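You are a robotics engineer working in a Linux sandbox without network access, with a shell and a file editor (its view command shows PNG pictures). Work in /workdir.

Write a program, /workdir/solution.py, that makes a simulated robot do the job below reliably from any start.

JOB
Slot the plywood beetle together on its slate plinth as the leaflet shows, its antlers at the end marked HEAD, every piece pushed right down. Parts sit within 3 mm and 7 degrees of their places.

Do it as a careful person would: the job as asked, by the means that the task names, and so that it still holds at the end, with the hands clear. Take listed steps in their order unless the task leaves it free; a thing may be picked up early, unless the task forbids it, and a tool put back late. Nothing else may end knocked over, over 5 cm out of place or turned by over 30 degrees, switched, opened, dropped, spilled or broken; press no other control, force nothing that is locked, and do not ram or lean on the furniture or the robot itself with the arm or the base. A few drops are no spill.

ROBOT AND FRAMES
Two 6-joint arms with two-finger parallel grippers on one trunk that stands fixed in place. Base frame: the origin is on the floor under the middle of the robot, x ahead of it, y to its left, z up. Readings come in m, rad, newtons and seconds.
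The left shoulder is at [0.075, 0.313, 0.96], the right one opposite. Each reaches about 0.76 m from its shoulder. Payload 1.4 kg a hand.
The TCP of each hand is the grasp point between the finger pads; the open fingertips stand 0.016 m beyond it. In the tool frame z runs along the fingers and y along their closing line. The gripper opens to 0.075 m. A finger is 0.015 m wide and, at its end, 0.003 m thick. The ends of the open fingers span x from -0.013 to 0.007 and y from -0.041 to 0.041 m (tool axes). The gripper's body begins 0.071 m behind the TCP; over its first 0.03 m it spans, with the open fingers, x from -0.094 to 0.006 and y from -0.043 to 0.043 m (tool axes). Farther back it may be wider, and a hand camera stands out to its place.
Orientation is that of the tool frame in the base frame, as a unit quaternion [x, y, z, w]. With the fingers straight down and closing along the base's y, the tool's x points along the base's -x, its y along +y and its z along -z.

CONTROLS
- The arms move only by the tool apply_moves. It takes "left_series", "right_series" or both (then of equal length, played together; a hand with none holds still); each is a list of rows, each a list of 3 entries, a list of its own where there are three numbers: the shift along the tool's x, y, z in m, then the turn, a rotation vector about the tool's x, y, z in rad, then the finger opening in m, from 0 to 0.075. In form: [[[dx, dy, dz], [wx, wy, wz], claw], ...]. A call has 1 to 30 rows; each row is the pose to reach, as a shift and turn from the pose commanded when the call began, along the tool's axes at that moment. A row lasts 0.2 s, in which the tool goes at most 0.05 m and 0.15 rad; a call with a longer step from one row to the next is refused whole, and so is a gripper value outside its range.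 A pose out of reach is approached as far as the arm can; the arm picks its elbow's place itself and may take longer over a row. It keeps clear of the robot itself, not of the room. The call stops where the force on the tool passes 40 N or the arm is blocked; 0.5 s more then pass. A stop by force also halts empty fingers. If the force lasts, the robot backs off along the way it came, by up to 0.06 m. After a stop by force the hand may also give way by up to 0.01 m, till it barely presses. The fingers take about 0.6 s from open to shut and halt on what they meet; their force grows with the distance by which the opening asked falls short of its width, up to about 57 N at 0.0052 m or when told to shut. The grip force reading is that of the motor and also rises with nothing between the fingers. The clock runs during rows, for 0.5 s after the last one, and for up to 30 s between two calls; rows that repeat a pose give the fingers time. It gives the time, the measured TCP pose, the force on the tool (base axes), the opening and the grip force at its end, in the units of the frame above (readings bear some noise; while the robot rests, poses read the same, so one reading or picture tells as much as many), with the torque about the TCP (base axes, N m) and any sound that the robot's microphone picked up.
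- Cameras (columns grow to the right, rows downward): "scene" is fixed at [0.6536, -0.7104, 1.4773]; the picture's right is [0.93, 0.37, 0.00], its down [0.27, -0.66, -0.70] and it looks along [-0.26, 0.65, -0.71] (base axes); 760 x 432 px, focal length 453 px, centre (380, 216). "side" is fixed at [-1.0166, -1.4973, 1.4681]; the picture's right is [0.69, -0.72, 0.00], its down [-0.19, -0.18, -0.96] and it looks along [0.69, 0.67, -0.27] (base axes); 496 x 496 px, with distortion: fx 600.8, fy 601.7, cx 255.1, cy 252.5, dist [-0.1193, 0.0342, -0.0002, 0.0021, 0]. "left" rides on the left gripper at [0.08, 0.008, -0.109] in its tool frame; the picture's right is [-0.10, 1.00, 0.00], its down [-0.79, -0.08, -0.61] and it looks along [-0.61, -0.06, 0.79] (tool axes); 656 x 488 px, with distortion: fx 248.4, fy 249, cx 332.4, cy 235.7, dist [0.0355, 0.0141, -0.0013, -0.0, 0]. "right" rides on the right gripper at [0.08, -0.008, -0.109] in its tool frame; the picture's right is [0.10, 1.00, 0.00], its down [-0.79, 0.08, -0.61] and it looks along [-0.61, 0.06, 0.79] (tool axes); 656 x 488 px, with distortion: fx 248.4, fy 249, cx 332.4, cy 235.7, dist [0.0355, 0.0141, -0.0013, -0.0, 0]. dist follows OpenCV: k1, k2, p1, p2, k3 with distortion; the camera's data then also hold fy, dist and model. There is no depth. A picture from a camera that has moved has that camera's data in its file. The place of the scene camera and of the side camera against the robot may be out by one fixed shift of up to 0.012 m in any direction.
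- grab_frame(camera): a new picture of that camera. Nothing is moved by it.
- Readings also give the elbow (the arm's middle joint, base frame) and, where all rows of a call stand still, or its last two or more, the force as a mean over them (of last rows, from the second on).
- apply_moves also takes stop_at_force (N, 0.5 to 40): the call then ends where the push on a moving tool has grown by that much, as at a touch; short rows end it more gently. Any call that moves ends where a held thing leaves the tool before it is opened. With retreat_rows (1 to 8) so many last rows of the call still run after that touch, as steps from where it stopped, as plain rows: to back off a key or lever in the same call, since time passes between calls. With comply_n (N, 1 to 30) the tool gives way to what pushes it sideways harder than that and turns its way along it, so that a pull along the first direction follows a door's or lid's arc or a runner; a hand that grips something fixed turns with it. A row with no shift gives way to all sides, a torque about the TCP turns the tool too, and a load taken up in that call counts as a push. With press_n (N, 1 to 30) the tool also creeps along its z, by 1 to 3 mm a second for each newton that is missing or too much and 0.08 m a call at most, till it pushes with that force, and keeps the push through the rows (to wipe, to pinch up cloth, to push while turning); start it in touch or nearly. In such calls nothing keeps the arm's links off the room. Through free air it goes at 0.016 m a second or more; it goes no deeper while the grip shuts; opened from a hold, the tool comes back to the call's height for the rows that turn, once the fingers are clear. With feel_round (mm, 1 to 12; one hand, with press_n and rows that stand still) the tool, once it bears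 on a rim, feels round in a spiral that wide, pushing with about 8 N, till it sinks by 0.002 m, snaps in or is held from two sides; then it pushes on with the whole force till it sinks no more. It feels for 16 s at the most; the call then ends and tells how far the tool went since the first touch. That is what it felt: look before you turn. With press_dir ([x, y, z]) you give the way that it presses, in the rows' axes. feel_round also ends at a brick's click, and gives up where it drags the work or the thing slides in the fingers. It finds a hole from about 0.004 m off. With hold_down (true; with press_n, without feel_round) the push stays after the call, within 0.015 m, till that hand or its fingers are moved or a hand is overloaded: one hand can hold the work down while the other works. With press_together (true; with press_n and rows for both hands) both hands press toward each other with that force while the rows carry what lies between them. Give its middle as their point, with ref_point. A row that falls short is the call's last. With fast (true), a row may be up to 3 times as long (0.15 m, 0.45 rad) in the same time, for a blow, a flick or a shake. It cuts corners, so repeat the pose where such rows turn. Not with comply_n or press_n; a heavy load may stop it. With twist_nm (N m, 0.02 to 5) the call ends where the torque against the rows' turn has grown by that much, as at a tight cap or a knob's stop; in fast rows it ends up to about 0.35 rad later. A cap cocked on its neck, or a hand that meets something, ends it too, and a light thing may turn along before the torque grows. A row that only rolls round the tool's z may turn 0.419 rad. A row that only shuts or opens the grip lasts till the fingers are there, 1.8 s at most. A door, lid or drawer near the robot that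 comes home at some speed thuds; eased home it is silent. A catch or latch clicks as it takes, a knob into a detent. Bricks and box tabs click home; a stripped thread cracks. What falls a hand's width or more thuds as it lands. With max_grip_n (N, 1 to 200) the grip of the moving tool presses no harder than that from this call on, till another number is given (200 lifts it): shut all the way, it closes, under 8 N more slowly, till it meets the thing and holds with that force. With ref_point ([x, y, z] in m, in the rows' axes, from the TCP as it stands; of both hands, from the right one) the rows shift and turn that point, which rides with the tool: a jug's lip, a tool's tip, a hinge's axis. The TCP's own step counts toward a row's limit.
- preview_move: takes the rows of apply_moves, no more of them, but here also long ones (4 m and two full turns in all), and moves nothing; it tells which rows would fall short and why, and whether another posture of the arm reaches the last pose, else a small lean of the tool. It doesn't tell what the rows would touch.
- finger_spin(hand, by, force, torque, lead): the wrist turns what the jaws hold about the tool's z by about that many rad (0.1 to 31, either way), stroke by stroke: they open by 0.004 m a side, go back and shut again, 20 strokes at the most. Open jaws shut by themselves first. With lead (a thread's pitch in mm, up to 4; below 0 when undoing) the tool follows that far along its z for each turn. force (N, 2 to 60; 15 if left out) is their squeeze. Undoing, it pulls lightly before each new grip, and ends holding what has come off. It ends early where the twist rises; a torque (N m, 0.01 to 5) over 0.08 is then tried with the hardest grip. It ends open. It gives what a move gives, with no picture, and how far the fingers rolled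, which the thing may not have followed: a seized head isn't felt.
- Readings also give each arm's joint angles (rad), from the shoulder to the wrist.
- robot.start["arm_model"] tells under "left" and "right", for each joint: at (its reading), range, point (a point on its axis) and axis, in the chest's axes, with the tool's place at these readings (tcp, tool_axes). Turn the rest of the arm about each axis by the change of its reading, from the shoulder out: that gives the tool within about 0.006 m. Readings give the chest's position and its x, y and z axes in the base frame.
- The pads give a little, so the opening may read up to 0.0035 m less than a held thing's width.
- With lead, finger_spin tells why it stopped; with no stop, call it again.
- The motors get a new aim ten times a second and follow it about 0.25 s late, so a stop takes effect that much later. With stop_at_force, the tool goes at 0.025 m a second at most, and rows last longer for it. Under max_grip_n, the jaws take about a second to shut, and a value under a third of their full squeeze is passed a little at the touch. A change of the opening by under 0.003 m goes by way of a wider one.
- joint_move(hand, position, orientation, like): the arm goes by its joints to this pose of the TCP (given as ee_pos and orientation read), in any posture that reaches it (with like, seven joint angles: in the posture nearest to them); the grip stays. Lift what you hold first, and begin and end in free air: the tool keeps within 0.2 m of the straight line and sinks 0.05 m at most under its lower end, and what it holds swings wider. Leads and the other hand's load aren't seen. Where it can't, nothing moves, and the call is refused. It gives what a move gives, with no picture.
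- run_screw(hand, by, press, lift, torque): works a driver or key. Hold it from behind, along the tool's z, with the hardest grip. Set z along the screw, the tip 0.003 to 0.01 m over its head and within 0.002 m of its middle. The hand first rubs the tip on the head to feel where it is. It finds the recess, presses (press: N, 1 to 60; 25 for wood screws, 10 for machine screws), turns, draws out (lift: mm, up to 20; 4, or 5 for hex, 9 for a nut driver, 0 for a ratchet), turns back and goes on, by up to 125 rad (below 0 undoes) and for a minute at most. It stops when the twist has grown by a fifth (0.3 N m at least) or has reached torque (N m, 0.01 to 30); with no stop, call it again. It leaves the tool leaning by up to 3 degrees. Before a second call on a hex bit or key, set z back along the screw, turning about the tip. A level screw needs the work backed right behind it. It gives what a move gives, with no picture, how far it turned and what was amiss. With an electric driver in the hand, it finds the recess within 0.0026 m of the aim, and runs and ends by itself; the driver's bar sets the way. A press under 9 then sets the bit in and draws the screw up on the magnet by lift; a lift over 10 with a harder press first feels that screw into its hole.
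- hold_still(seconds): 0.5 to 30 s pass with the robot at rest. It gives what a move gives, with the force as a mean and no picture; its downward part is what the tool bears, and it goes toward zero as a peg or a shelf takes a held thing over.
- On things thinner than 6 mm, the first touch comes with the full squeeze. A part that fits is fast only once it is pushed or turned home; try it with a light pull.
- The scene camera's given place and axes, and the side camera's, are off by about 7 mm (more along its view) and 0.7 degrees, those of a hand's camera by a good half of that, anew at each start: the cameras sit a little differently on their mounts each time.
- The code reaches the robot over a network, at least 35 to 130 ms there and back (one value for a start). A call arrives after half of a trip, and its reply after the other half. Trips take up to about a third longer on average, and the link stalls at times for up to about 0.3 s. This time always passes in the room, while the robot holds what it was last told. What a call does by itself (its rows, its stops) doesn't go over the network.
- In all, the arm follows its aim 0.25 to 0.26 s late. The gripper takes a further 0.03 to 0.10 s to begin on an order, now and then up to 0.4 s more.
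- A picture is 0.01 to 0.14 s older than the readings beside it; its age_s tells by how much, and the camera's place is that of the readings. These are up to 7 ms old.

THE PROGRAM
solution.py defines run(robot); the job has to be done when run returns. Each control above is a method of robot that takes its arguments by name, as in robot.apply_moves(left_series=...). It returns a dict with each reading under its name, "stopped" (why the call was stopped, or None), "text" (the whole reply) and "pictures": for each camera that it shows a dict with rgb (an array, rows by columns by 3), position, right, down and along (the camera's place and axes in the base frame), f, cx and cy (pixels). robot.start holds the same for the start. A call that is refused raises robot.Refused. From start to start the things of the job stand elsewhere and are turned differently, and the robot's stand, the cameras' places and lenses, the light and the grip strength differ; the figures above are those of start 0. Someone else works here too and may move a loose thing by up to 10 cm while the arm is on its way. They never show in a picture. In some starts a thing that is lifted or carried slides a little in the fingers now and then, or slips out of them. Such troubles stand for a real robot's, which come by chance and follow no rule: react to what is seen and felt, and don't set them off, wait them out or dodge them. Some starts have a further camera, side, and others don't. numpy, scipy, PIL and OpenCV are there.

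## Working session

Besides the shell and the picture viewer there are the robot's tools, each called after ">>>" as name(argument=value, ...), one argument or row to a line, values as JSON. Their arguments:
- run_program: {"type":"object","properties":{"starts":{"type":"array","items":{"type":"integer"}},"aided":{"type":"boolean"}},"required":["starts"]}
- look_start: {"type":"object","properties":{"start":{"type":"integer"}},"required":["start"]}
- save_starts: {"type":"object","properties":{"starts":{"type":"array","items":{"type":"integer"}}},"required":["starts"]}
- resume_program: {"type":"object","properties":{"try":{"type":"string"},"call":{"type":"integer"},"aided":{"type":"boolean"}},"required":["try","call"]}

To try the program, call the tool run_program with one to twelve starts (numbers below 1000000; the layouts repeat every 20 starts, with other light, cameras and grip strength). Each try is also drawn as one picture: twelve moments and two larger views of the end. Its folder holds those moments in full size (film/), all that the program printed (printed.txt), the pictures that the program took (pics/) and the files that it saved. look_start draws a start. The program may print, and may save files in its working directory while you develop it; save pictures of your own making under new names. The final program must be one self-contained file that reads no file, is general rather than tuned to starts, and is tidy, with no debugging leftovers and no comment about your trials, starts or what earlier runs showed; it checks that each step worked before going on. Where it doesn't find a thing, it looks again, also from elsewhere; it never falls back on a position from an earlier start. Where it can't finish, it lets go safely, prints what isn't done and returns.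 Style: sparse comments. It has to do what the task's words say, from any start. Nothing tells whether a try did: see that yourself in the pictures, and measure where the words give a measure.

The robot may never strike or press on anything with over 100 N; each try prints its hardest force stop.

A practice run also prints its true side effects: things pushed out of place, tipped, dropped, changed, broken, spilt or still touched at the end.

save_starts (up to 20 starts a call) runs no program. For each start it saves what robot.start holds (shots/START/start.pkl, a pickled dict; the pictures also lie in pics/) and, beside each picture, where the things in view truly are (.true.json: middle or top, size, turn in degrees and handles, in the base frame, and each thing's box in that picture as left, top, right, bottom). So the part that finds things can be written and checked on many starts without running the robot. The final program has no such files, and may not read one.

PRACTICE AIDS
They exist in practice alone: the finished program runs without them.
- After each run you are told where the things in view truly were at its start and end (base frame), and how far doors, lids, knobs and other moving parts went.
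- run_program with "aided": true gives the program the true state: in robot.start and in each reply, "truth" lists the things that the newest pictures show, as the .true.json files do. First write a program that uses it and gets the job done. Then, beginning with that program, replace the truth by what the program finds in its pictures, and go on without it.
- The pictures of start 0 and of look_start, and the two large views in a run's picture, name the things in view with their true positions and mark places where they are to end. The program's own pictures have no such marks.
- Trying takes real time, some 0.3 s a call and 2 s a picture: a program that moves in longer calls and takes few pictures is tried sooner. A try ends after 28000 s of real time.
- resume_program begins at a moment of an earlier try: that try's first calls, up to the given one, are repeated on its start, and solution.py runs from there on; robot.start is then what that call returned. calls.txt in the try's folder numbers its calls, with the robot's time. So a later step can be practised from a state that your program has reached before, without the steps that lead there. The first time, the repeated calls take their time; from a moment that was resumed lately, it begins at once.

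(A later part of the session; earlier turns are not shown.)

```bash
cd /workdir; cat src/g_hand.py
```

```text
DOWN = np.diag([-1.0, 1.0, -1.0])
WIDE = 0.075
DRIFT = spread(0.5, 0.15)
FRICTION = np.array([4.5, 12.5, 8.5, 7.2, 7.5, 7.0]) * 1e-3
STIFFNESS = np.array([80, 80, 80, 10, 10, 10])
DRIFT_LIMIT, DRIFT_KEPT = spread((5, 5, 7), 0.8), spread(1.2, 0.3)
RUN_IN = np.array([10, 15, 15, 15, 15, 15]) * 1e-3
STEP, TWIST = 0.04, 0.12
SIDE_ROOM, STAND_FRONT, STAND_TOP = 0.535, 0.155, 0.865
PALM = Solid().box((-96, 22), (-70, 70), (-170, -62), GRIPPER).done()
# Balls round the gripper and its camera, in the tool frame: middle and radius.
BALLS = np.array([(-5, 0, 0, 25), (-20, 0, -40, 45), (-40, -25, -95, 62), (-40, 25, -95, 62), (-40, 0, -160, 55),
                  (30, 0, -120, 40), (80, 0, -118, 35)]) * MM


def between(a, b, step, least=1):
    d = untwist(inv(a) @ b)
    n = max(int(max(np.linalg.norm(d[:3]), 0.2 * np.linalg.norm(d[3:])) / step + 0.9), least)
    return [a @ twist(d * k / n) for k in range(1, n + 1)]


class Stuck(Exception):
    """A step cannot go on."""


class Slipped(Exception):
    """A piece has left the fingers that held it."""


class Fixed:
    """A solid that is carried along by a frame."""

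    def __init__(self, parent, solid):
        self.parent, self.solid, self.local = parent, solid, np.eye(4)

    @property
    def pose(self):
        return self.parent.pose @ self.local

    @property
    def motion(self):
        return self.parent.motion


class Tool(Node):
    """The true tool frame: the reading, corrected for base tilt, joint offsets, sag and backlash."""

    def __init__(self, belief, chain, q):
        self.chain, self.q, self.lean = chain, q, np.zeros(6)
        self.errors = belief.grow(np.r_[15, 15, 15, 35, 25, 50, 1, 1.5, 6, 6, [0.7] * 6] * 1e-3,
                                  np.r_[[0] * 6, 1, 0, 10, 4, -3, [-0.8] * 5] * 1e-3)
        base = Node(belief, belief.room, frame(p=chain.root), spread(4, 1))
        super().__init__(belief, base, inv(base.local), DRIFT)

    def terms(self, q, lean):
        return np.hstack([np.eye(6), np.diag(self.chain.load(q))[:, 1:5], np.diag(lean)])

    def support(self):
        T, motion = super().support()
        B = self.terms(self.q, self.lean)
        frames = [T @ F for F in self.chain.frames(self.q + B @ self.belief.x[self.errors])]
        axes = np.array([F[:3, k] for F, k in zip(frames, self.chain.AXES)])
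        motion[:, self.errors] += np.hstack([np.cross([F[:3, 3] for F in frames], axes), axes]).T @ B
        return frames[-1] @ self.chain.tool, motion

    def joints_for(self, poses, lean=np.zeros(6)):
        """The readings at which the tool truly has these poses."""
        q = self.chain.solve(inv(self.parent.pose @ self.local) @ poses @ inv(twist(self.off)))
        shift = self.terms(np.reshape(q, (-1, 6))[-1], lean) @ self.belief.x[self.errors]
        return q - shift

    def pose_for(self, q):
        shift = self.terms(np.reshape(q, (-1, 6))[-1], np.zeros(6)) @ self.belief.x[self.errors]
        return self.parent.pose @ self.local @ self.chain.pose(q + shift) @ twist(self.off)


class Hand:
    def __init__(self, robot, belief, side):
        self.robot, self.belief, self.side = robot, belief, side
        self.outward = 1 if side == "left" else -1
        self.chain = Chain(robot.start, side)
        read = self.read_pose(robot.start)
        self.tool = Tool(belief, self.chain, self.chain.solve(read))
        self.camera = Node(belief, self.tool, inv(read) @ View(robot.start["pictures"][side]).told,
                           spread((2.5, 2.5, 5), 0.5))
        self.fingers = [Fixed(self.tool, finger_solid(s)) for s in (-1, 1)]
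        self.masks = [Fixed(self.tool, finger_solid(s, 1.5)) for s in (-1, 1)]
        self.palm = Fixed(self.tool, PALM)
        self.command = self.aim = self.tool.q
        self.drift, self.synced, self.yielding, self.bearings = np.zeros(6), False, False, False
        self.opening, self.piece, self.other = min(robot.start[side + "_width"], WIDE), None, None
        self.take(robot.start)

    @property
    def q(self):
        return self.tool.q

    @property
    def pose(self):
        return self.tool.pose

    def read_pose(self, reply):
        return frame(Rotation.from_quat(reply[self.side + "_orientation"]).as_matrix(), reply[self.side + "_ee_pos"])

    def take(self, reply):
        before = self.chain.pose(self.q)
        read = self.read_pose(reply)
        moved = np.linalg.norm(untwist(inv(before) @ read) * np.repeat([1, 0.2], 3))
        self.tool.q = self.chain.solve(read)
        self.tool.lean = np.tanh((self.command - self.q) / (0.5 * FRICTION))
        self.belief.fade(self.tool.at, np.exp(-moved / 0.15 - min(moved / 0.02, 0.1)), DRIFT)
        self.belief.refresh()
        self.width, self.force = reply[self.side + "_width"], np.array(reply[self.side + "_ft_force"])
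        self.angles = list(reply[self.side + "_joint angles"])
        gap = max(self.width, self.piece.pinch.width if self.piece and self.opening < self.width else 0)
        for pair in (self.fingers, self.masks):
            for finger, s in zip(pair, (-1, 1)):
                finger.local = frame(p=s * gap / 2 * Y)

    def call(self, control, **arguments):
        """Use a control of the robot. An arm at rest creeps, so both take the new readings."""
        reply = getattr(self.robot, control)(**arguments)
        for hand in (self, self.other):
            hand.take(reply)
        return reply

    def sync(self):
        """Rows count from the commanded pose, which no reading tells; a move to a named pose makes it known."""
        q, pose = self.q, self.chain.pose(self.q)
        try:
            reply = self.call("joint_move", hand=self.side, position=pose[:3, 3].tolist(), like=self.angles,
                              orientation=Rotation.from_matrix(pose[:3, :3]).as_quat().tolist())
        except self.robot.Refused:
            return
        self.command, self.synced = q, not reply["stopped"]

    def send(self, commands, opening=None, **options):
        """Play joint-space commands as rows; False if a call ended early."""
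        if opening is not None:
            self.opening = float(np.clip(opening, 0, WIDE))
        commands = list(commands)
        while commands:
            origin, rows = self.chain.pose(self.command), []
            while commands and len(rows) < 30:
                pose, last = self.chain.pose(commands[0]), self.chain.pose(self.command)
                step = untwist(inv(last) @ pose)
                excess = max(np.linalg.norm(step[:3]) / 0.047, np.linalg.norm(step[3:]) / 0.14)
                self.command = commands.pop(0) if excess < 1 else (self.command + commands[0]) / 2 \
                    if excess < 1.8 else self.command + (commands[0] - self.command) * 0.8 / excess
                row = untwist(inv(origin) @ self.chain.pose(self.command))
                rows.append([row[:3].tolist(), row[3:].tolist(), self.opening])
            reply = self.call("apply_moves", **{self.side + "_series": rows}, **options)
            cut = reply["stopped"] or "as far as the arm can" in reply["text"]
            for hand in (self, self.other) if cut else ():
                hand.command, hand.aim, hand.synced = hand.q, hand.q, False
            if self.piece and not self.opening and self.width < 0.002:
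                raise Slipped(f"the {self.piece.name} has slipped out")
            if "the other arm" in reply["text"] and not (self.other.piece or self.yielding):
                self.other.give_way()
                self.sync()
            if cut:
                return False
        return True

    def give_way(self):
        """Draw back a little from the other arm."""
        steps = np.array([(0, 6, 2), (-4, 4, 3), (0, 3, 5), (3, 5, 3), (-5, 0, 3), (0, 0, 6)]) * (0.01, 0.01 * self.outward, 0.01)
        q = self.nearby([shifted(self.pose, step) for step in steps]).clip(*(self.chain.limits + (0.05, -0.05)).T)
        self.yielding = True
        self.swing(q[(self.gap(q, self.other) - ~self.in_bounds(q)).argmax()])
        self.yielding = False

    def follow(self, path, rest=0, onward=False, **options):
        """Run through joint readings, leading each joint by its friction."""
        last, commands = self.aim if onward else self.q, []
        lead = self.command - last
        for q in path:
            moving = np.abs(q - last) > 0.15 * FRICTION
            lead = np.where(moving, FRICTION * np.sign(q - last), lead.clip(-FRICTION, FRICTION))
            last = np.where(moving, q, last)
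            commands.append(q + lead)
        self.aim = path[-1]
        return self.send(commands + commands[-1:] * rest, **options)

    def line(self, pose, step=STEP, **options):
        lean = np.tanh((self.tool.joints_for(pose) - self.q) / FRICTION)
        return self.follow(self.tool.joints_for(np.array(between(self.pose, pose, step)), lean), **options)

    def aiming(self, poses, lean):
        """Joint readings for these poses, less the error with which the arm has lately arrived."""
        shift, spin_ = -self.drift.reshape(2, 3) @ turn(Z * self.q[0]).T
        return self.tool.joints_for(np.array([frame(turn(spin_) @ T[:3, :3], T[:3, 3] + shift) for T in poses]), lean)

    def approach(self, start, goal, end=None):
        """Go from start to goal, and on to end, with every joint running steadily one way so that its lag repeats."""
        if not self.synced:
            self.line(start, 0.01)
            self.sync()
        a, b = self.aiming([start, goal], 0 * self.q)
        sense = np.where(b - a < -0.001, -1, 1)
        left, way = np.linspace(1, 0, 9) ** 1.6, untwist(inv(goal) @ start)
        on = [] if end is None else between(goal, end, 0.0022)
        path = self.aiming([goal @ twist(way * part) for part in left] + on, sense)
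        path[:len(left)] -= np.outer(left, sense * (RUN_IN - np.abs(b - a)).clip(0))
        back = self.tool.joints_for(np.array(between(self.pose, start, 0.01)))[:-1]
        return self.follow([*back, path[0], *path], rest=1)

    def go_on(self, pose):
        """Continue an approach from where it was aimed."""
        end = self.aiming([pose], self.tool.lean)[0]
        rows = len(between(self.chain.pose(self.aim), self.chain.pose(end), 0.0025))
        return self.follow(np.linspace(self.aim, end, rows + 1)[1:], rest=1, onward=True)

    def learn(self, shift, yaw=0.0):
        """Expect the next approach to end off by this much more."""
        miss = np.array([shift, Z * yaw]) @ turn(Z * self.q[0])
        self.drift = (self.drift + miss.ravel()).clip(-DRIFT_LIMIT, DRIFT_LIMIT)

    def wind(self, force, point):
        """How far the soft joints must be wound up to bear on a point with a force."""
        return self.chain.jacobian(self.q).T @ np.r_[force, np.cross(point - self.pose[:3, 3], force)] / STIFFNESS

    def nearby(self, poses):
        q = self.tool.joints_for(np.array([self.pose, *poses]))
        return self.q + q[1:] - q[0]

    def push(self, force, point, sink=0.0):
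        wind = self.wind(force, point)
        command = self.nearby([lifted(self.pose, -sink)])[0] + wind + FRICTION * np.tanh(wind / FRICTION)
        return self.send([*np.linspace(self.command, command, 5)[1:], command])

    def wiggle(self, force, point, middle, swing):
        """Bear on a point and twist to and fro about the upright through it."""
        angles = middle + swing * np.sin(np.arange(11) * np.pi / 5)
        poses = frame(p=point) @ spin(2, angles) @ frame(p=-point) @ lifted(self.pose, -0.002)
        return self.follow(self.nearby(poses) + self.wind(force, point), onward=True)

    def ease(self):
        self.aim = self.q
        return self.send(np.linspace(self.command, self.q, 3)[[1, 2, 2]])

    def balls(self, q):
        """Middles and radii of balls that cover the arm."""
        frames = self.chain.frames(q)
        joints = [T[..., None, :3, 3] for T in frames[1:5]]
        steps = np.linspace(0, 1, 5)[1:, None]
        tool = frames[-1] @ self.chain.tool
        gripper = BALLS[:, :3] @ np.swapaxes(tool[..., :3, :3], -1, -2) + tool[..., None, :3, 3]
        links = [a + steps * (b - a) for a, b in zip(joints[:2], joints[1:])] + [joints[3]]
        return np.concatenate(links + [gripper], -2), np.r_[[0.055] * 9, BALLS[:, 3]]

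    def gap(self, q, other, other_q=None):
        """How far the arm at these joint angles stays from the other one."""
        (a, ra), (b, rb) = self.balls(q), other.balls(other.q if other_q is None else other_q)
        return (np.linalg.norm(a[..., :, None, :] - b[..., None, :, :], axis=-1) - ra[:, None] - rb).min((-1, -2))

    def in_bounds(self, q):
        """Whether the arm keeps to the width of the work place and ahead of the robot's stand."""
        balls, radii = self.balls(q)
        return ((np.abs(balls[..., 1]) + radii).max(-1) < SIDE_ROOM) & ((balls[..., 8:, 0] - radii[8:]).min(-1) > STAND_FRONT - 0.02)

    def arc(self, a, b, pace=1.0):
        poses = self.chain.pose(np.linspace(a, b, 9))
        steps = np.array([untwist(inv(u) @ v) for u, v in zip(poses, poses[1:])])
        n = 8 * max(np.linalg.norm(steps[:, :3], axis=1).max() / STEP, np.linalg.norm(steps[:, 3:], axis=1).max() / TWIST)
        return np.linspace(a, b, int(n / pace) + 2)[1:]

    def swing(self, *stops, rest=1, **options):
        """Go by the joints from stop to stop, slowly at both ends of a longer way; True if the arm gets there."""
        if not self.synced:
            self.sync()
        paces = [1] if len(stops) == 1 else [0.5, *[1] * (len(stops) - 2), 0.4]
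        legs = [[*self.arc(a, b, pace), b] for a, b, pace in zip([self.q, *stops], stops, paces)]
        done = self.follow(sum(legs, [])[:-1], rest, **options)
        miss = untwist(inv(self.chain.pose(stops[-1])) @ self.chain.pose(self.q))
        return done and np.linalg.norm(miss * np.repeat([1, 0.15], 3)) < 0.02

    def grip(self, opening, rows=3, **options):
        return self.send([self.command] * rows, opening, **options)
```

```bash
cd /workdir; cat src/i_plan.py
```

```text
TIP, LIFT, HOVER, PLAY = 0.016, 0.016, 0.01, 7 * DEG
RELAY_COST, AWKWARD = 10, 2
LEANS = np.array([0, 3, -3, 6, -6, 9, -9]) * DEG
# How far above its seat a piece first meets what carries it.
ENTRY = {"leg arch": 0.0103, "name plate": 0.0103, "spine": 0.02, "wing case": 0.032, "large rib": 0.042,
         "middle rib": 0.033, "neck shield": 0.03, "tail rib": 0.024, "head piece": 0.024, "antlers": 0.022}


# A way to hold a piece: its width between the pads, the openings to come and to leave with,
# how well the pads fix it, and how it may slide.
Pinch = namedtuple("Pinch", "width wide narrow fixed slide")
FLAT = Pinch(0.006, 0.03, 0.018, spread((1.5, 0.15, 1.5), (0.25, 1.2, 0.25)), spread((1.5, 0, 2.5), (0, 1.5, 0)))
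# Holds by the edges leave the hand free to lean, as the far grooves need: the width, the room to
# open, and the middle of the fingertips with their slant in the sheet's plane.
EDGEWISE = {"spine": (21.4, 2.2, [(14, 49.5, 0)]), "large rib": (47.4, 2.6, [(0, 36.5, 0)]),
            "antlers": (15.6, 9, [(28.6, 45, 26.6), (-28.6, 45, -26.6)])}


def edgewise(grasp):
    return np.abs(grasp[..., 1, 1]) < 0.5


def pinch_of(piece, grasp):
    if not edgewise(grasp):
        return FLAT._replace(wide=FLAT.narrow) if piece.place == "seated" else FLAT
    width, room = np.array(EDGEWISE[piece.name][:2]) * MM
    return Pinch(width, width + room, width + room, spread((1, 1.5, 1.5), (2, 1, 1.2)), spread((0.3, 1.5, 2.5), (1.5, 0.3, 0.3)))


def lattice(xs, ys, zs, step):
    axes = [np.linspace(a, b, int((b - a) / step) + 2) for a, b in (xs, ys, zs)]
    points = np.stack(np.meshgrid(*axes), -1).reshape(-1, 3)
    return points[((points == points.min(0)) | (points == points.max(0))).any(1)]


def finger_points():
    points = []
    for z in np.r_[16:-20:-4, -20:-71:-7]:
        t, a, b = (np.interp(-z, -FINGER[:, 0], FINGER[:, k]) for k in (1, 2, 3))
        points += [(x, y, z) for x in np.linspace(min(b, -8), max(a, 7), int((a - b) / 6) + 3) for y in (0, t)]
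    return np.array(points) * MM


FINGER_POINTS = finger_points()


@cache
def gripper_points(opening, pad=5):
    finger = FINGER_POINTS + opening / 2 * Y
    body = [lattice((-94, 7 + pad), (-43 - pad, 43 + pad), (-110, -71 + pad / 2), 12),
            lattice((-80, -8), (-36, 36), (-200, -110), 24), lattice((30, 104), (-30, 30), (-145, -92), 16)]
    return np.vstack([finger, finger * (1, -1, 1), np.vstack(body) * MM])


class Obstacles:
    """The things on the bench as obstacles."""

    def __init__(self, scene, without=(), pad=5, rails=False):
        self.floor, self.pad = scene.bench.pose[2, 3], pad
        self.top, self.plates = self.floor + 0.03, []
        for piece in scene.pieces:
            if piece.at not in [p.at for p in without] and piece.place not in ("held", "lost"):
                self.add(piece.kind, piece.pose)
        self.boards = [(inv(s.pose), np.array(s.size) * MM / 2, (s.top + RAIL * (s in scene.racks and not rails)) * MM)
                       for s in scene.slabs]
        for rack, (_, grooves) in zip(scene.racks, RACKS) if rails else ():
            self.boards += [(frame(p=(-x * MM, -y * MM, 0)) @ inv(rack.pose), np.array([RAILS, length]) * MM / 2,
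                             (BOARD_TOP + RAIL) * MM) for _, x, y, length in grooves]
        self.back = max(s.pose[0, 3] + s.size[0] * MM / 2 for s in scene.racks) + 0.02

    def add(self, kind, pose):
        self.plates = self.plates + [(kind, inv(pose), carry(pose, [0, 0, 0.03]))]
        self.top = max(self.top, carry(pose, kind.rim)[:, 2].max())

    def including(self, kind, pose):
        room = copy(self)
        room.add(kind, pose)
        return room

    def clearance(self, points):
        height = points[:, 2] - self.floor
        gap = min(height.min(), 0.03, ((self.back + 0.5 * height - points[:, 0]) * 0.89).min())
        gap = min(gap, np.maximum(points[:, 0] - STAND_FRONT, points[:, 2] - STAND_TOP).min())
        points = points[points[:, 2] < self.top + 0.03]
        if not len(points):
            return gap
        for T, half, top in self.boards:
            local = carry(T, points)
            gap = min(gap, np.maximum((np.abs(local[:, :2]) - half).max(1), local[:, 2] - top).min())
        return min(gap, self.from_pieces(points))

    def from_pieces(self, points):
        lo, hi, gap = points.min(0), points.max(0), 0.03
        for kind, T, middle in self.plates:
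            if np.linalg.norm(middle - middle.clip(lo, hi)) < kind.length * MM / 2 + 0.05:
                gap = min(gap, kind.distance(carry(T, points)).min())
        return gap


@cache
def grasps(name, all_round=False):
    """Tool poses that pinch a standing piece from above, or any piece from all round, in its frame, and their costs."""
    kind, poses, costs = KINDS[name], [], []
    for tilt in (np.arange(-180, 180, 12) if all_round else np.arange(-60, 61, 6)) * DEG:
        inward, across = np.array([np.sin(tilt), -np.cos(tilt)]), np.array([np.cos(tilt), np.sin(tilt)])
        for offset in np.arange(-130, 131, 4 if kind.length < 200 else 7):
            ray = offset * across + np.arange(-150, 130)[:, None] * inward
            inside = kind.outside(*ray.T) < 0
            for depth in (11, 14, 19, 24) if inside.any() else ():
                tip = ray[inside.argmax()] + depth * inward
                pad = tip + np.outer([-5, 0, 5] * 3, across) - np.outer(np.repeat([1, 5, 8], 3), inward)
                if (kind.outside(*pad.T) > -0.5).any():
                    continue
                for side in (-1, 1):
                    y, z = side * Y, np.insert(inward, 1, 0)
                    poses.append(frame(np.array([np.cross(y, z), y, z]).T, np.insert(tip, 1, 0) * MM - TIP * z))
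                    costs.append((tilt / (25 * DEG)) ** 2 * (not all_round) + (pad[4, 0] / 30) ** 2 + (24 - depth) / 8)
    for x, z, tilt in EDGEWISE[name][2] if name in EDGEWISE and not all_round else ():
        for side in (-1, 1):
            for lean in np.arange(-12, 46, 3) * DEG:
                tips = frame(p=np.array([x, 0, z]) * MM) @ spin(1, np.pi - tilt * DEG) @ spin(2, side * np.pi / 2)
                poses.append(tips @ frame(p=-0.006 * Z) @ spin(1, -lean) @ frame(p=(0.002, 0, 0.006 - TIP)))
                costs.append(7 + (lean / (25 * DEG)) ** 2)
    return np.array(poses), np.array(costs)


def strain(hand, poses, least=0.005):
    """What it costs to hold these poses: infinite beyond the arm's limits, small well inside them."""
    q = hand.tool.joints_for(poses)
    slack, spare = hand.chain.slack(q), hand.chain.spare(q)
    cost = ((least + 0.015 - spare).clip(0) / 0.007) ** 2 + ((0.3 - slack).clip(0) / 0.2) ** 2
    return np.where((spare > least) & (slack > 0.07), cost, np.inf)


def tipping(lean):
    return np.clip(lean, -PLAY, PLAY)


def leaned(poses, lean):
    """Grasps of a piece that tips over within its play in the groove; the hand leans on by the rest."""
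    play = tipping(lean)
    tipped = frame(p=0.004 * Z) @ spin(0, play) @ frame(p=-0.004 * Z) @ poses
    out = spin(0, lean - play) @ tipped
    pads = (0, 0, TIP / 2, 1)
    out[..., 3] += tipped @ pads - out @ pads
    return out


def raised(hand, pose, points, height):
    """Joints for the same pose lifted clear of the bench, drawn in where the arm is too short for that."""
    pose = lifted(pose, max(height - carry(pose, points)[:, 2].min(), 0))
    inward = (hand.chain.root - pose[:3, 3]) * (1, 1, 0)
    q = hand.tool.joints_for(np.array([shifted(pose, inward * k) for k in np.arange(0, 0.5, 0.005)]))
    return q[np.argmax(hand.chain.spare(q) > 0.013)].clip(*(hand.chain.limits + (0.08, -0.08)).T)


def rise_clearance(hand, pose, points, room):
    path = np.linspace(hand.tool.joints_for(pose), raised(hand, pose, points, room.top + 0.02), 6)[:-1]
    return min(room.clearance(carry(T, points)) for T in hand.tool.pose_for(path))


def way_out(hand, tool, kind, pose, opening, room):
    """Where the open fingers go, within the sheet's plane, to be free of it; None if there is no way."""
    points, grasp, best = gripper_points(opening, room.pad), inv(pose) @ tool, (np.inf, None)
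    fingers = carry(grasp, points[:2 * len(FINGER_POINTS)])[:, ::2] / MM
    for angle in [np.arctan2(*-grasp[::2, 2])] if edgewise(grasp) else np.array([0, 25, -25, 50, -50]) * DEG:
        way = np.array([np.sin(angle), np.cos(angle)])
        travel = next((s for s in range(16, 90, 4) if kind.outside(*(fingers + s * way).T).min() > 9), None)
        if travel is None:
            continue
        path = np.array([shifted(tool, pose[:3, ::2][:, :2] @ way * travel * MM * k) for k in (0.33, 0.66, 1)])
        cost = strain(hand, path).max() + travel / 20 + abs(angle)
        if cost < best[0] and min(room.clearance(carry(T, points)) for T in path) > 0.002:
            if rise_clearance(hand, path[-1], points, room.including(kind, pose)) > 0.002:
                best = cost, path[-1]
    return best[1]


def takes(hand, piece):
    """The grasps of a standing piece, each with its cost and the lean of the hand that brings it within reach."""
    (poses, base), costs = grasps(piece.name), []
    for lean in LEANS:
        tool = piece.pose @ leaned(poses, lean)
        cost = np.maximum(strain(hand, tool), strain(hand, lifted(tool, LIFT))) + (lean / (4.5 * DEG)) ** 2
        costs.append(np.where(edgewise(poses) & (lean != 0), np.inf, cost))
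    return poses, base + np.min(costs, 0), LEANS[np.argmin(costs, 0)]


def seat_costs(hand, piece, seat, poses):
    tool = seat @ poses
    return np.maximum(strain(hand, tool, 0.008), strain(hand, lifted(tool, ENTRY[piece.name] + HOVER), 0.008))


def can_pick(hand, piece, grasp, lean, room):
    tool, pinch = piece.pose @ leaned(grasp, lean), pinch_of(piece, grasp)
    load = np.vstack([gripper_points(pinch.width, room.pad), carry(inv(grasp), piece.kind.rim)])
    return (room.clearance(carry(tool, gripper_points(pinch.wide, room.pad))) > 0.003
            and rise_clearance(hand, lifted(tool, LIFT), load, room) > 0.001
            and way_out(hand, tool, piece.kind, piece.pose, pinch.wide, room) is not None)


def can_seat(hand, piece, grasp, seat, room):
    tool, entry, pinch = seat @ grasp, lifted(seat @ grasp, ENTRY[piece.name] + HOVER), pinch_of(piece, grasp)
    closed = gripper_points(pinch.width, room.pad)
    return (room.clearance(carry(tool, gripper_points(pinch.narrow, room.pad))) > 0.002
            and room.clearance(carry((tool + entry) / 2, closed)) > 0.003
            and rise_clearance(hand, entry, np.vstack([closed, carry(inv(grasp), piece.kind.rim)]), room) > 0.001
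            and way_out(hand, tool, piece.kind, seat, pinch.narrow, room) is not None)


def postures(piece, seat):
    """The ways a piece may go into a seat, with their costs; the name plate may lean within its play."""
    leans = (0, -3, 3) if piece.name == "name plate" else (0,)
    return [(abs(lean), seat @ spin(2, flip * np.pi) @ spin(0, lean * DEG))
            for flip in range(1 + piece.kind.symmetric) for lean in leans]


Route = namedtuple("Route", "cost piece hand grasp lean seat")


def direct_route(scene, piece, seat):
    """The cheapest way for one hand to take a standing piece and set it into its seat."""
    routes = []
    for hand in scene.hands:
        poses, picking, leans = takes(hand, piece)
        for extra, way in postures(piece, seat):
            costs = extra + picking + seat_costs(hand, piece, scene.plinth.pose @ way, poses)
            routes += [Route(costs[i], piece, hand, poses[i], leans[i], way) for i in np.flatnonzero(np.isfinite(costs))]
    found = []
    for extra, pad in ((0, 5), (6, 0)):
        room = Obstacles(scene, [piece], pad)
        for route in sorted(routes, key=lambda r: r.cost)[:4000]:
            if found and route.cost + extra > found[0].cost:
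                break
            if (can_seat(route.hand, piece, route.grasp, scene.plinth.pose @ route.seat, room)
                    and can_pick(route.hand, piece, route.grasp, route.lean, room)):
                found = [route._replace(cost=route.cost + extra)]
    return found[0] if found else None


def press_route(scene, piece):
    """The cheapest way to take hold of a seated piece where it stands."""
    room, (poses, base) = Obstacles(scene, [piece], 0), grasps(piece.name)
    costs = np.concatenate([base + seat_costs(hand, piece, piece.pose, poses) for hand in scene.hands])
    routes = (Route(costs[k], piece, scene.hands[k // len(poses)], poses[k % len(poses)], 0, piece.seat)
              for k in cheapest(costs, 600))
    return next((route for route in routes if can_seat(route.hand, piece, route.grasp, piece.pose, room)), None)


def awkward(scene):
    """Whether some seat is within easy reach of neither hand."""
    for name, seat in SEATS:
        piece = next(p for p in scene.pieces if p.name == name)
        poses, costs = grasps(name)
        best = min((costs + seat_costs(hand, piece, scene.plinth.pose @ way, poses)).min()
                   for hand in scene.hands for _, way in postures(piece, seat))
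        if best > AWKWARD:
            return True
    return False


def level(scene, points):
    """Whether these points are surely over the bench, and clear of rails and holes."""
    lo, hi = scene.extent()
    even = ((points > lo - (0.025, 0, 0)) & (points < hi))[..., :2].all(-1)
    rails = [[(x, y, RAILS, length) for _, x, y, length in grooves] for _, grooves in RACKS]
    for slab, uneven in zip(scene.slabs, rails + [HOLES]):
        local = carry(inv(slab.pose), points)[..., :2] / MM
        for x, y, *size in uneven:
            even &= (np.abs(local - (x, y)) > np.array(size) / 2).any(-1)
    return even


def free_spots(scene, piece, room):
    """Upright poses with level ground all round the piece's foot: on the bench, between rails or on the plinth."""
    right, left = sorted(rack.pose[1, 3] for rack in scene.racks)
    front = min(rack.pose[0, 3] - rack.size[0] * MM / 2 for rack in scene.racks)
    spots = [frame(turn(Z * yaw), (x, y, room.floor)) for x in np.arange(front - 0.01, front + 0.16, 0.01)
             for y in np.arange(right + 0.1, left - 0.1, 0.02) for yaw in np.arange(12) * np.pi / 12]
    for rack, (_, grooves) in zip(scene.racks, RACKS):
        lanes = {(a[1] + b[1]) / 2 for a, b in zip(grooves, grooves[1:]) if a[2] == b[2]}
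        spots += [rack.pose @ frame(turn(Z * np.pi / 2), (x * MM, y, 0)) for x in sorted(lanes) for y in np.arange(-0.1, 0.1, 0.01)]
    spots += [scene.plinth.pose @ frame(p=(x, y, 0)) for x in np.arange(-0.1, 0.1, 0.008) for y in (-0.071, 0.071)]
    half = np.abs(piece.kind.outline[piece.kind.outline[:, 1] < 12, 0]).max() + 8
    foot = lattice((-half, half), (-13, 13), (0, 0), 6) * MM
    spots = np.array(spots)
    feet = np.array([carry(spot, foot) for spot in spots])
    spots = scene.grounded(spots)[level(scene, feet).all(1) & (np.ptp(scene.ground(feet), axis=1) < 0.001)]
    around = piece.kind.rim[::3] * (1, 4, 1)
    spots = np.array([spot for spot in spots if room.from_pieces(carry(spot, around)) > 0.01]).reshape(-1, 4, 4)
    return np.concatenate([spots, spots @ spin(2, np.pi)])


def cheapest(costs, count=None):
    return np.argsort(costs)[:np.isfinite(costs).sum()][:count]


def varied(poses, costs, test):
    """For each slant of the hand, the cheapest grasp that passes a test."""
    slants = defaultdict(list)
    for i in cheapest(costs):
        slants[tuple(poses[i, :3, 1:3].round(3).flat)].append(i)
    return [i for group in slants.values() for i in islice(filter(test, group[:30]), 1)]


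def relay_route(scene, piece, seat):
    """A route to a spot on level ground from which the piece can be taken anew and set into its seat."""
    room, (poses, base) = Obstacles(scene, [piece], 0), grasps(piece.name)
    spots, first, second = free_spots(scene, piece, room), [], []
    for hand in scene.hands:
        if hand.piece is piece:
            first = [Route(0, piece, hand, inv(piece.pose) @ hand.pose, 0, None)]
        elif piece.place != "held":
            _, costs, leans = takes(hand, piece)
            first += [Route(costs[i], piece, hand, poses[i], leans[i], None)
                      for i in varied(poses, costs, lambda i: can_pick(hand, piece, poses[i], leans[i], room))]
        for extra, way in postures(piece, seat):
            costs = extra + base + seat_costs(hand, piece, scene.plinth.pose @ way, poses)
            second += [Route(costs[i], piece, hand, poses[i], 0, way)
                       for i in varied(poses, costs, lambda i: can_seat(hand, piece, poses[i], scene.plinth.pose @ way, room))]
    if not (first and second and len(spots)):
        return None
    a, b = (np.array([r.cost + seat_costs(r.hand, piece, spots, r.grasp) for r in routes]).T for routes in (first, second))
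    total, there = a.min(1) + b.min(1) + 60 * (scene.racks[0].pose[0, 3] - 0.08 - spots[:, 0, 3]).clip(0), copy(piece)
    for k in cheapest(total, 150):
        there.pose = spots[k]
        if any(can_pick(second[i].hand, there, second[i].grasp, 0, room) for i in cheapest(b[k], 3)):
            for i in cheapest(a[k], 3):
                if can_seat(first[i].hand, piece, first[i].grasp, spots[k], room):
                    return first[i]._replace(cost=total[k] + RELAY_COST, seat=spots[k])
    return None


def resting_spot(scene, hand):
    """Any spot where a hand can stand the piece that it holds."""
    piece, room = hand.piece, Obstacles(scene, pad=0)
    spots, grasp = free_spots(scene, piece, room), inv(piece.pose) @ hand.pose
    costs = seat_costs(hand, piece, spots, grasp) + np.linalg.norm(spots[:, :3, 3] - piece.pose[:3, 3], axis=1)
    return next((spots[k] for k in cheapest(costs) if can_seat(hand, piece, grasp, spots[k], room)), None)


def lookouts(hand, other, room, kind, pose, drop):
    """Joint angles from which a hand sees a piece face on, now and once it has sunk by drop; the best first."""
    rng = np.random.default_rng(1)
    q = rng.uniform((-1.3, -2.4, 0.3, 0.5, -0.7, -1.8), (1.3, -0.2, 2.4, 1.7, 0.7, 1.8), (40000, 6))
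    q[:, 3] -= q[:, 1] + q[:, 2]
    q = np.vstack([hand.q, q[hand.chain.slack(q) > 0.15]])
    cameras = hand.tool.pose_for(q) @ inv(hand.pose) @ hand.camera.pose
    reach = 0.4 * kind.length * MM
    rays = carry(pose, [(-reach, 0, 0), (reach, 0, 0), (0, 0, 0.03), (0, 0, -drop)]) - cameras[:, None, :3, 3]
    local = rays @ cameras[:, :3, :3]
    u, v = np.abs(local[..., 0]) / local[..., 2], local[..., 1] / local[..., 2]
    free = (local[..., 2] > 0.1) & (u < 1.0) & (v > -0.75) & ((v < -0.12) | ((u > 0.5) & (v < 0.15)))
    ray = rays.mean(1)
    distance = np.linalg.norm(ray, axis=1)
    facing, dip = np.abs(ray @ pose[:3, 1]) / distance, -ray[:, 2] / distance
    fit = np.flatnonzero(free.all(1) & (facing > 0.3) & (dip > 0.2) & hand.in_bounds(q))
    cost = (distance / 0.2) ** 2 / facing + 4 * (dip - 0.5) ** 2
    cost[0] *= 0.7
    rim = carry(pose, kind.rim[np.linspace(0, len(kind.rim) // 2, 20).astype(int)]) - drop * Z
    cost = cost[fit] / (0.03 + in_sight(cameras[fit, :3, 3], rim, room, other, drop).mean(1))
    cost += 0.3 * np.abs(q[fit] - hand.q).max(1)
    return q[fit[np.argsort(cost)]], np.sort(cost)


def in_sight(eyes, points, room, hand, drop):
    """Which points each eye sees past the pieces and past an arm that has sunk by drop."""
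    rays = points - eyes[:, None]
    seen = np.ones(rays.shape[:2], bool)
    for kind, T, _ in room.plates:
        a, d = carry(T, eyes)[:, None], rays @ T[:3, :3].T
        t = -a[..., 1] / (d[..., 1] + 1e-9)
        hit = (a + t.clip(0, 1)[..., None] * d) / MM
        seen &= (t < 0) | (t > 0.98) | (kind.outside(hit[..., 0], hit[..., 2]) > 0)
    for middle, radius in zip(*(np.delete(a, 9, 0) for a in hand.balls(hand.q))):
        to = (middle - drop * Z - eyes)[:, None]
        t = ((to * rays).sum(-1) / (rays ** 2).sum(-1)).clip(0, 1)
        seen &= np.linalg.norm(to - t[..., None] * rays, axis=-1) > 0.8 * radius
    return seen
```

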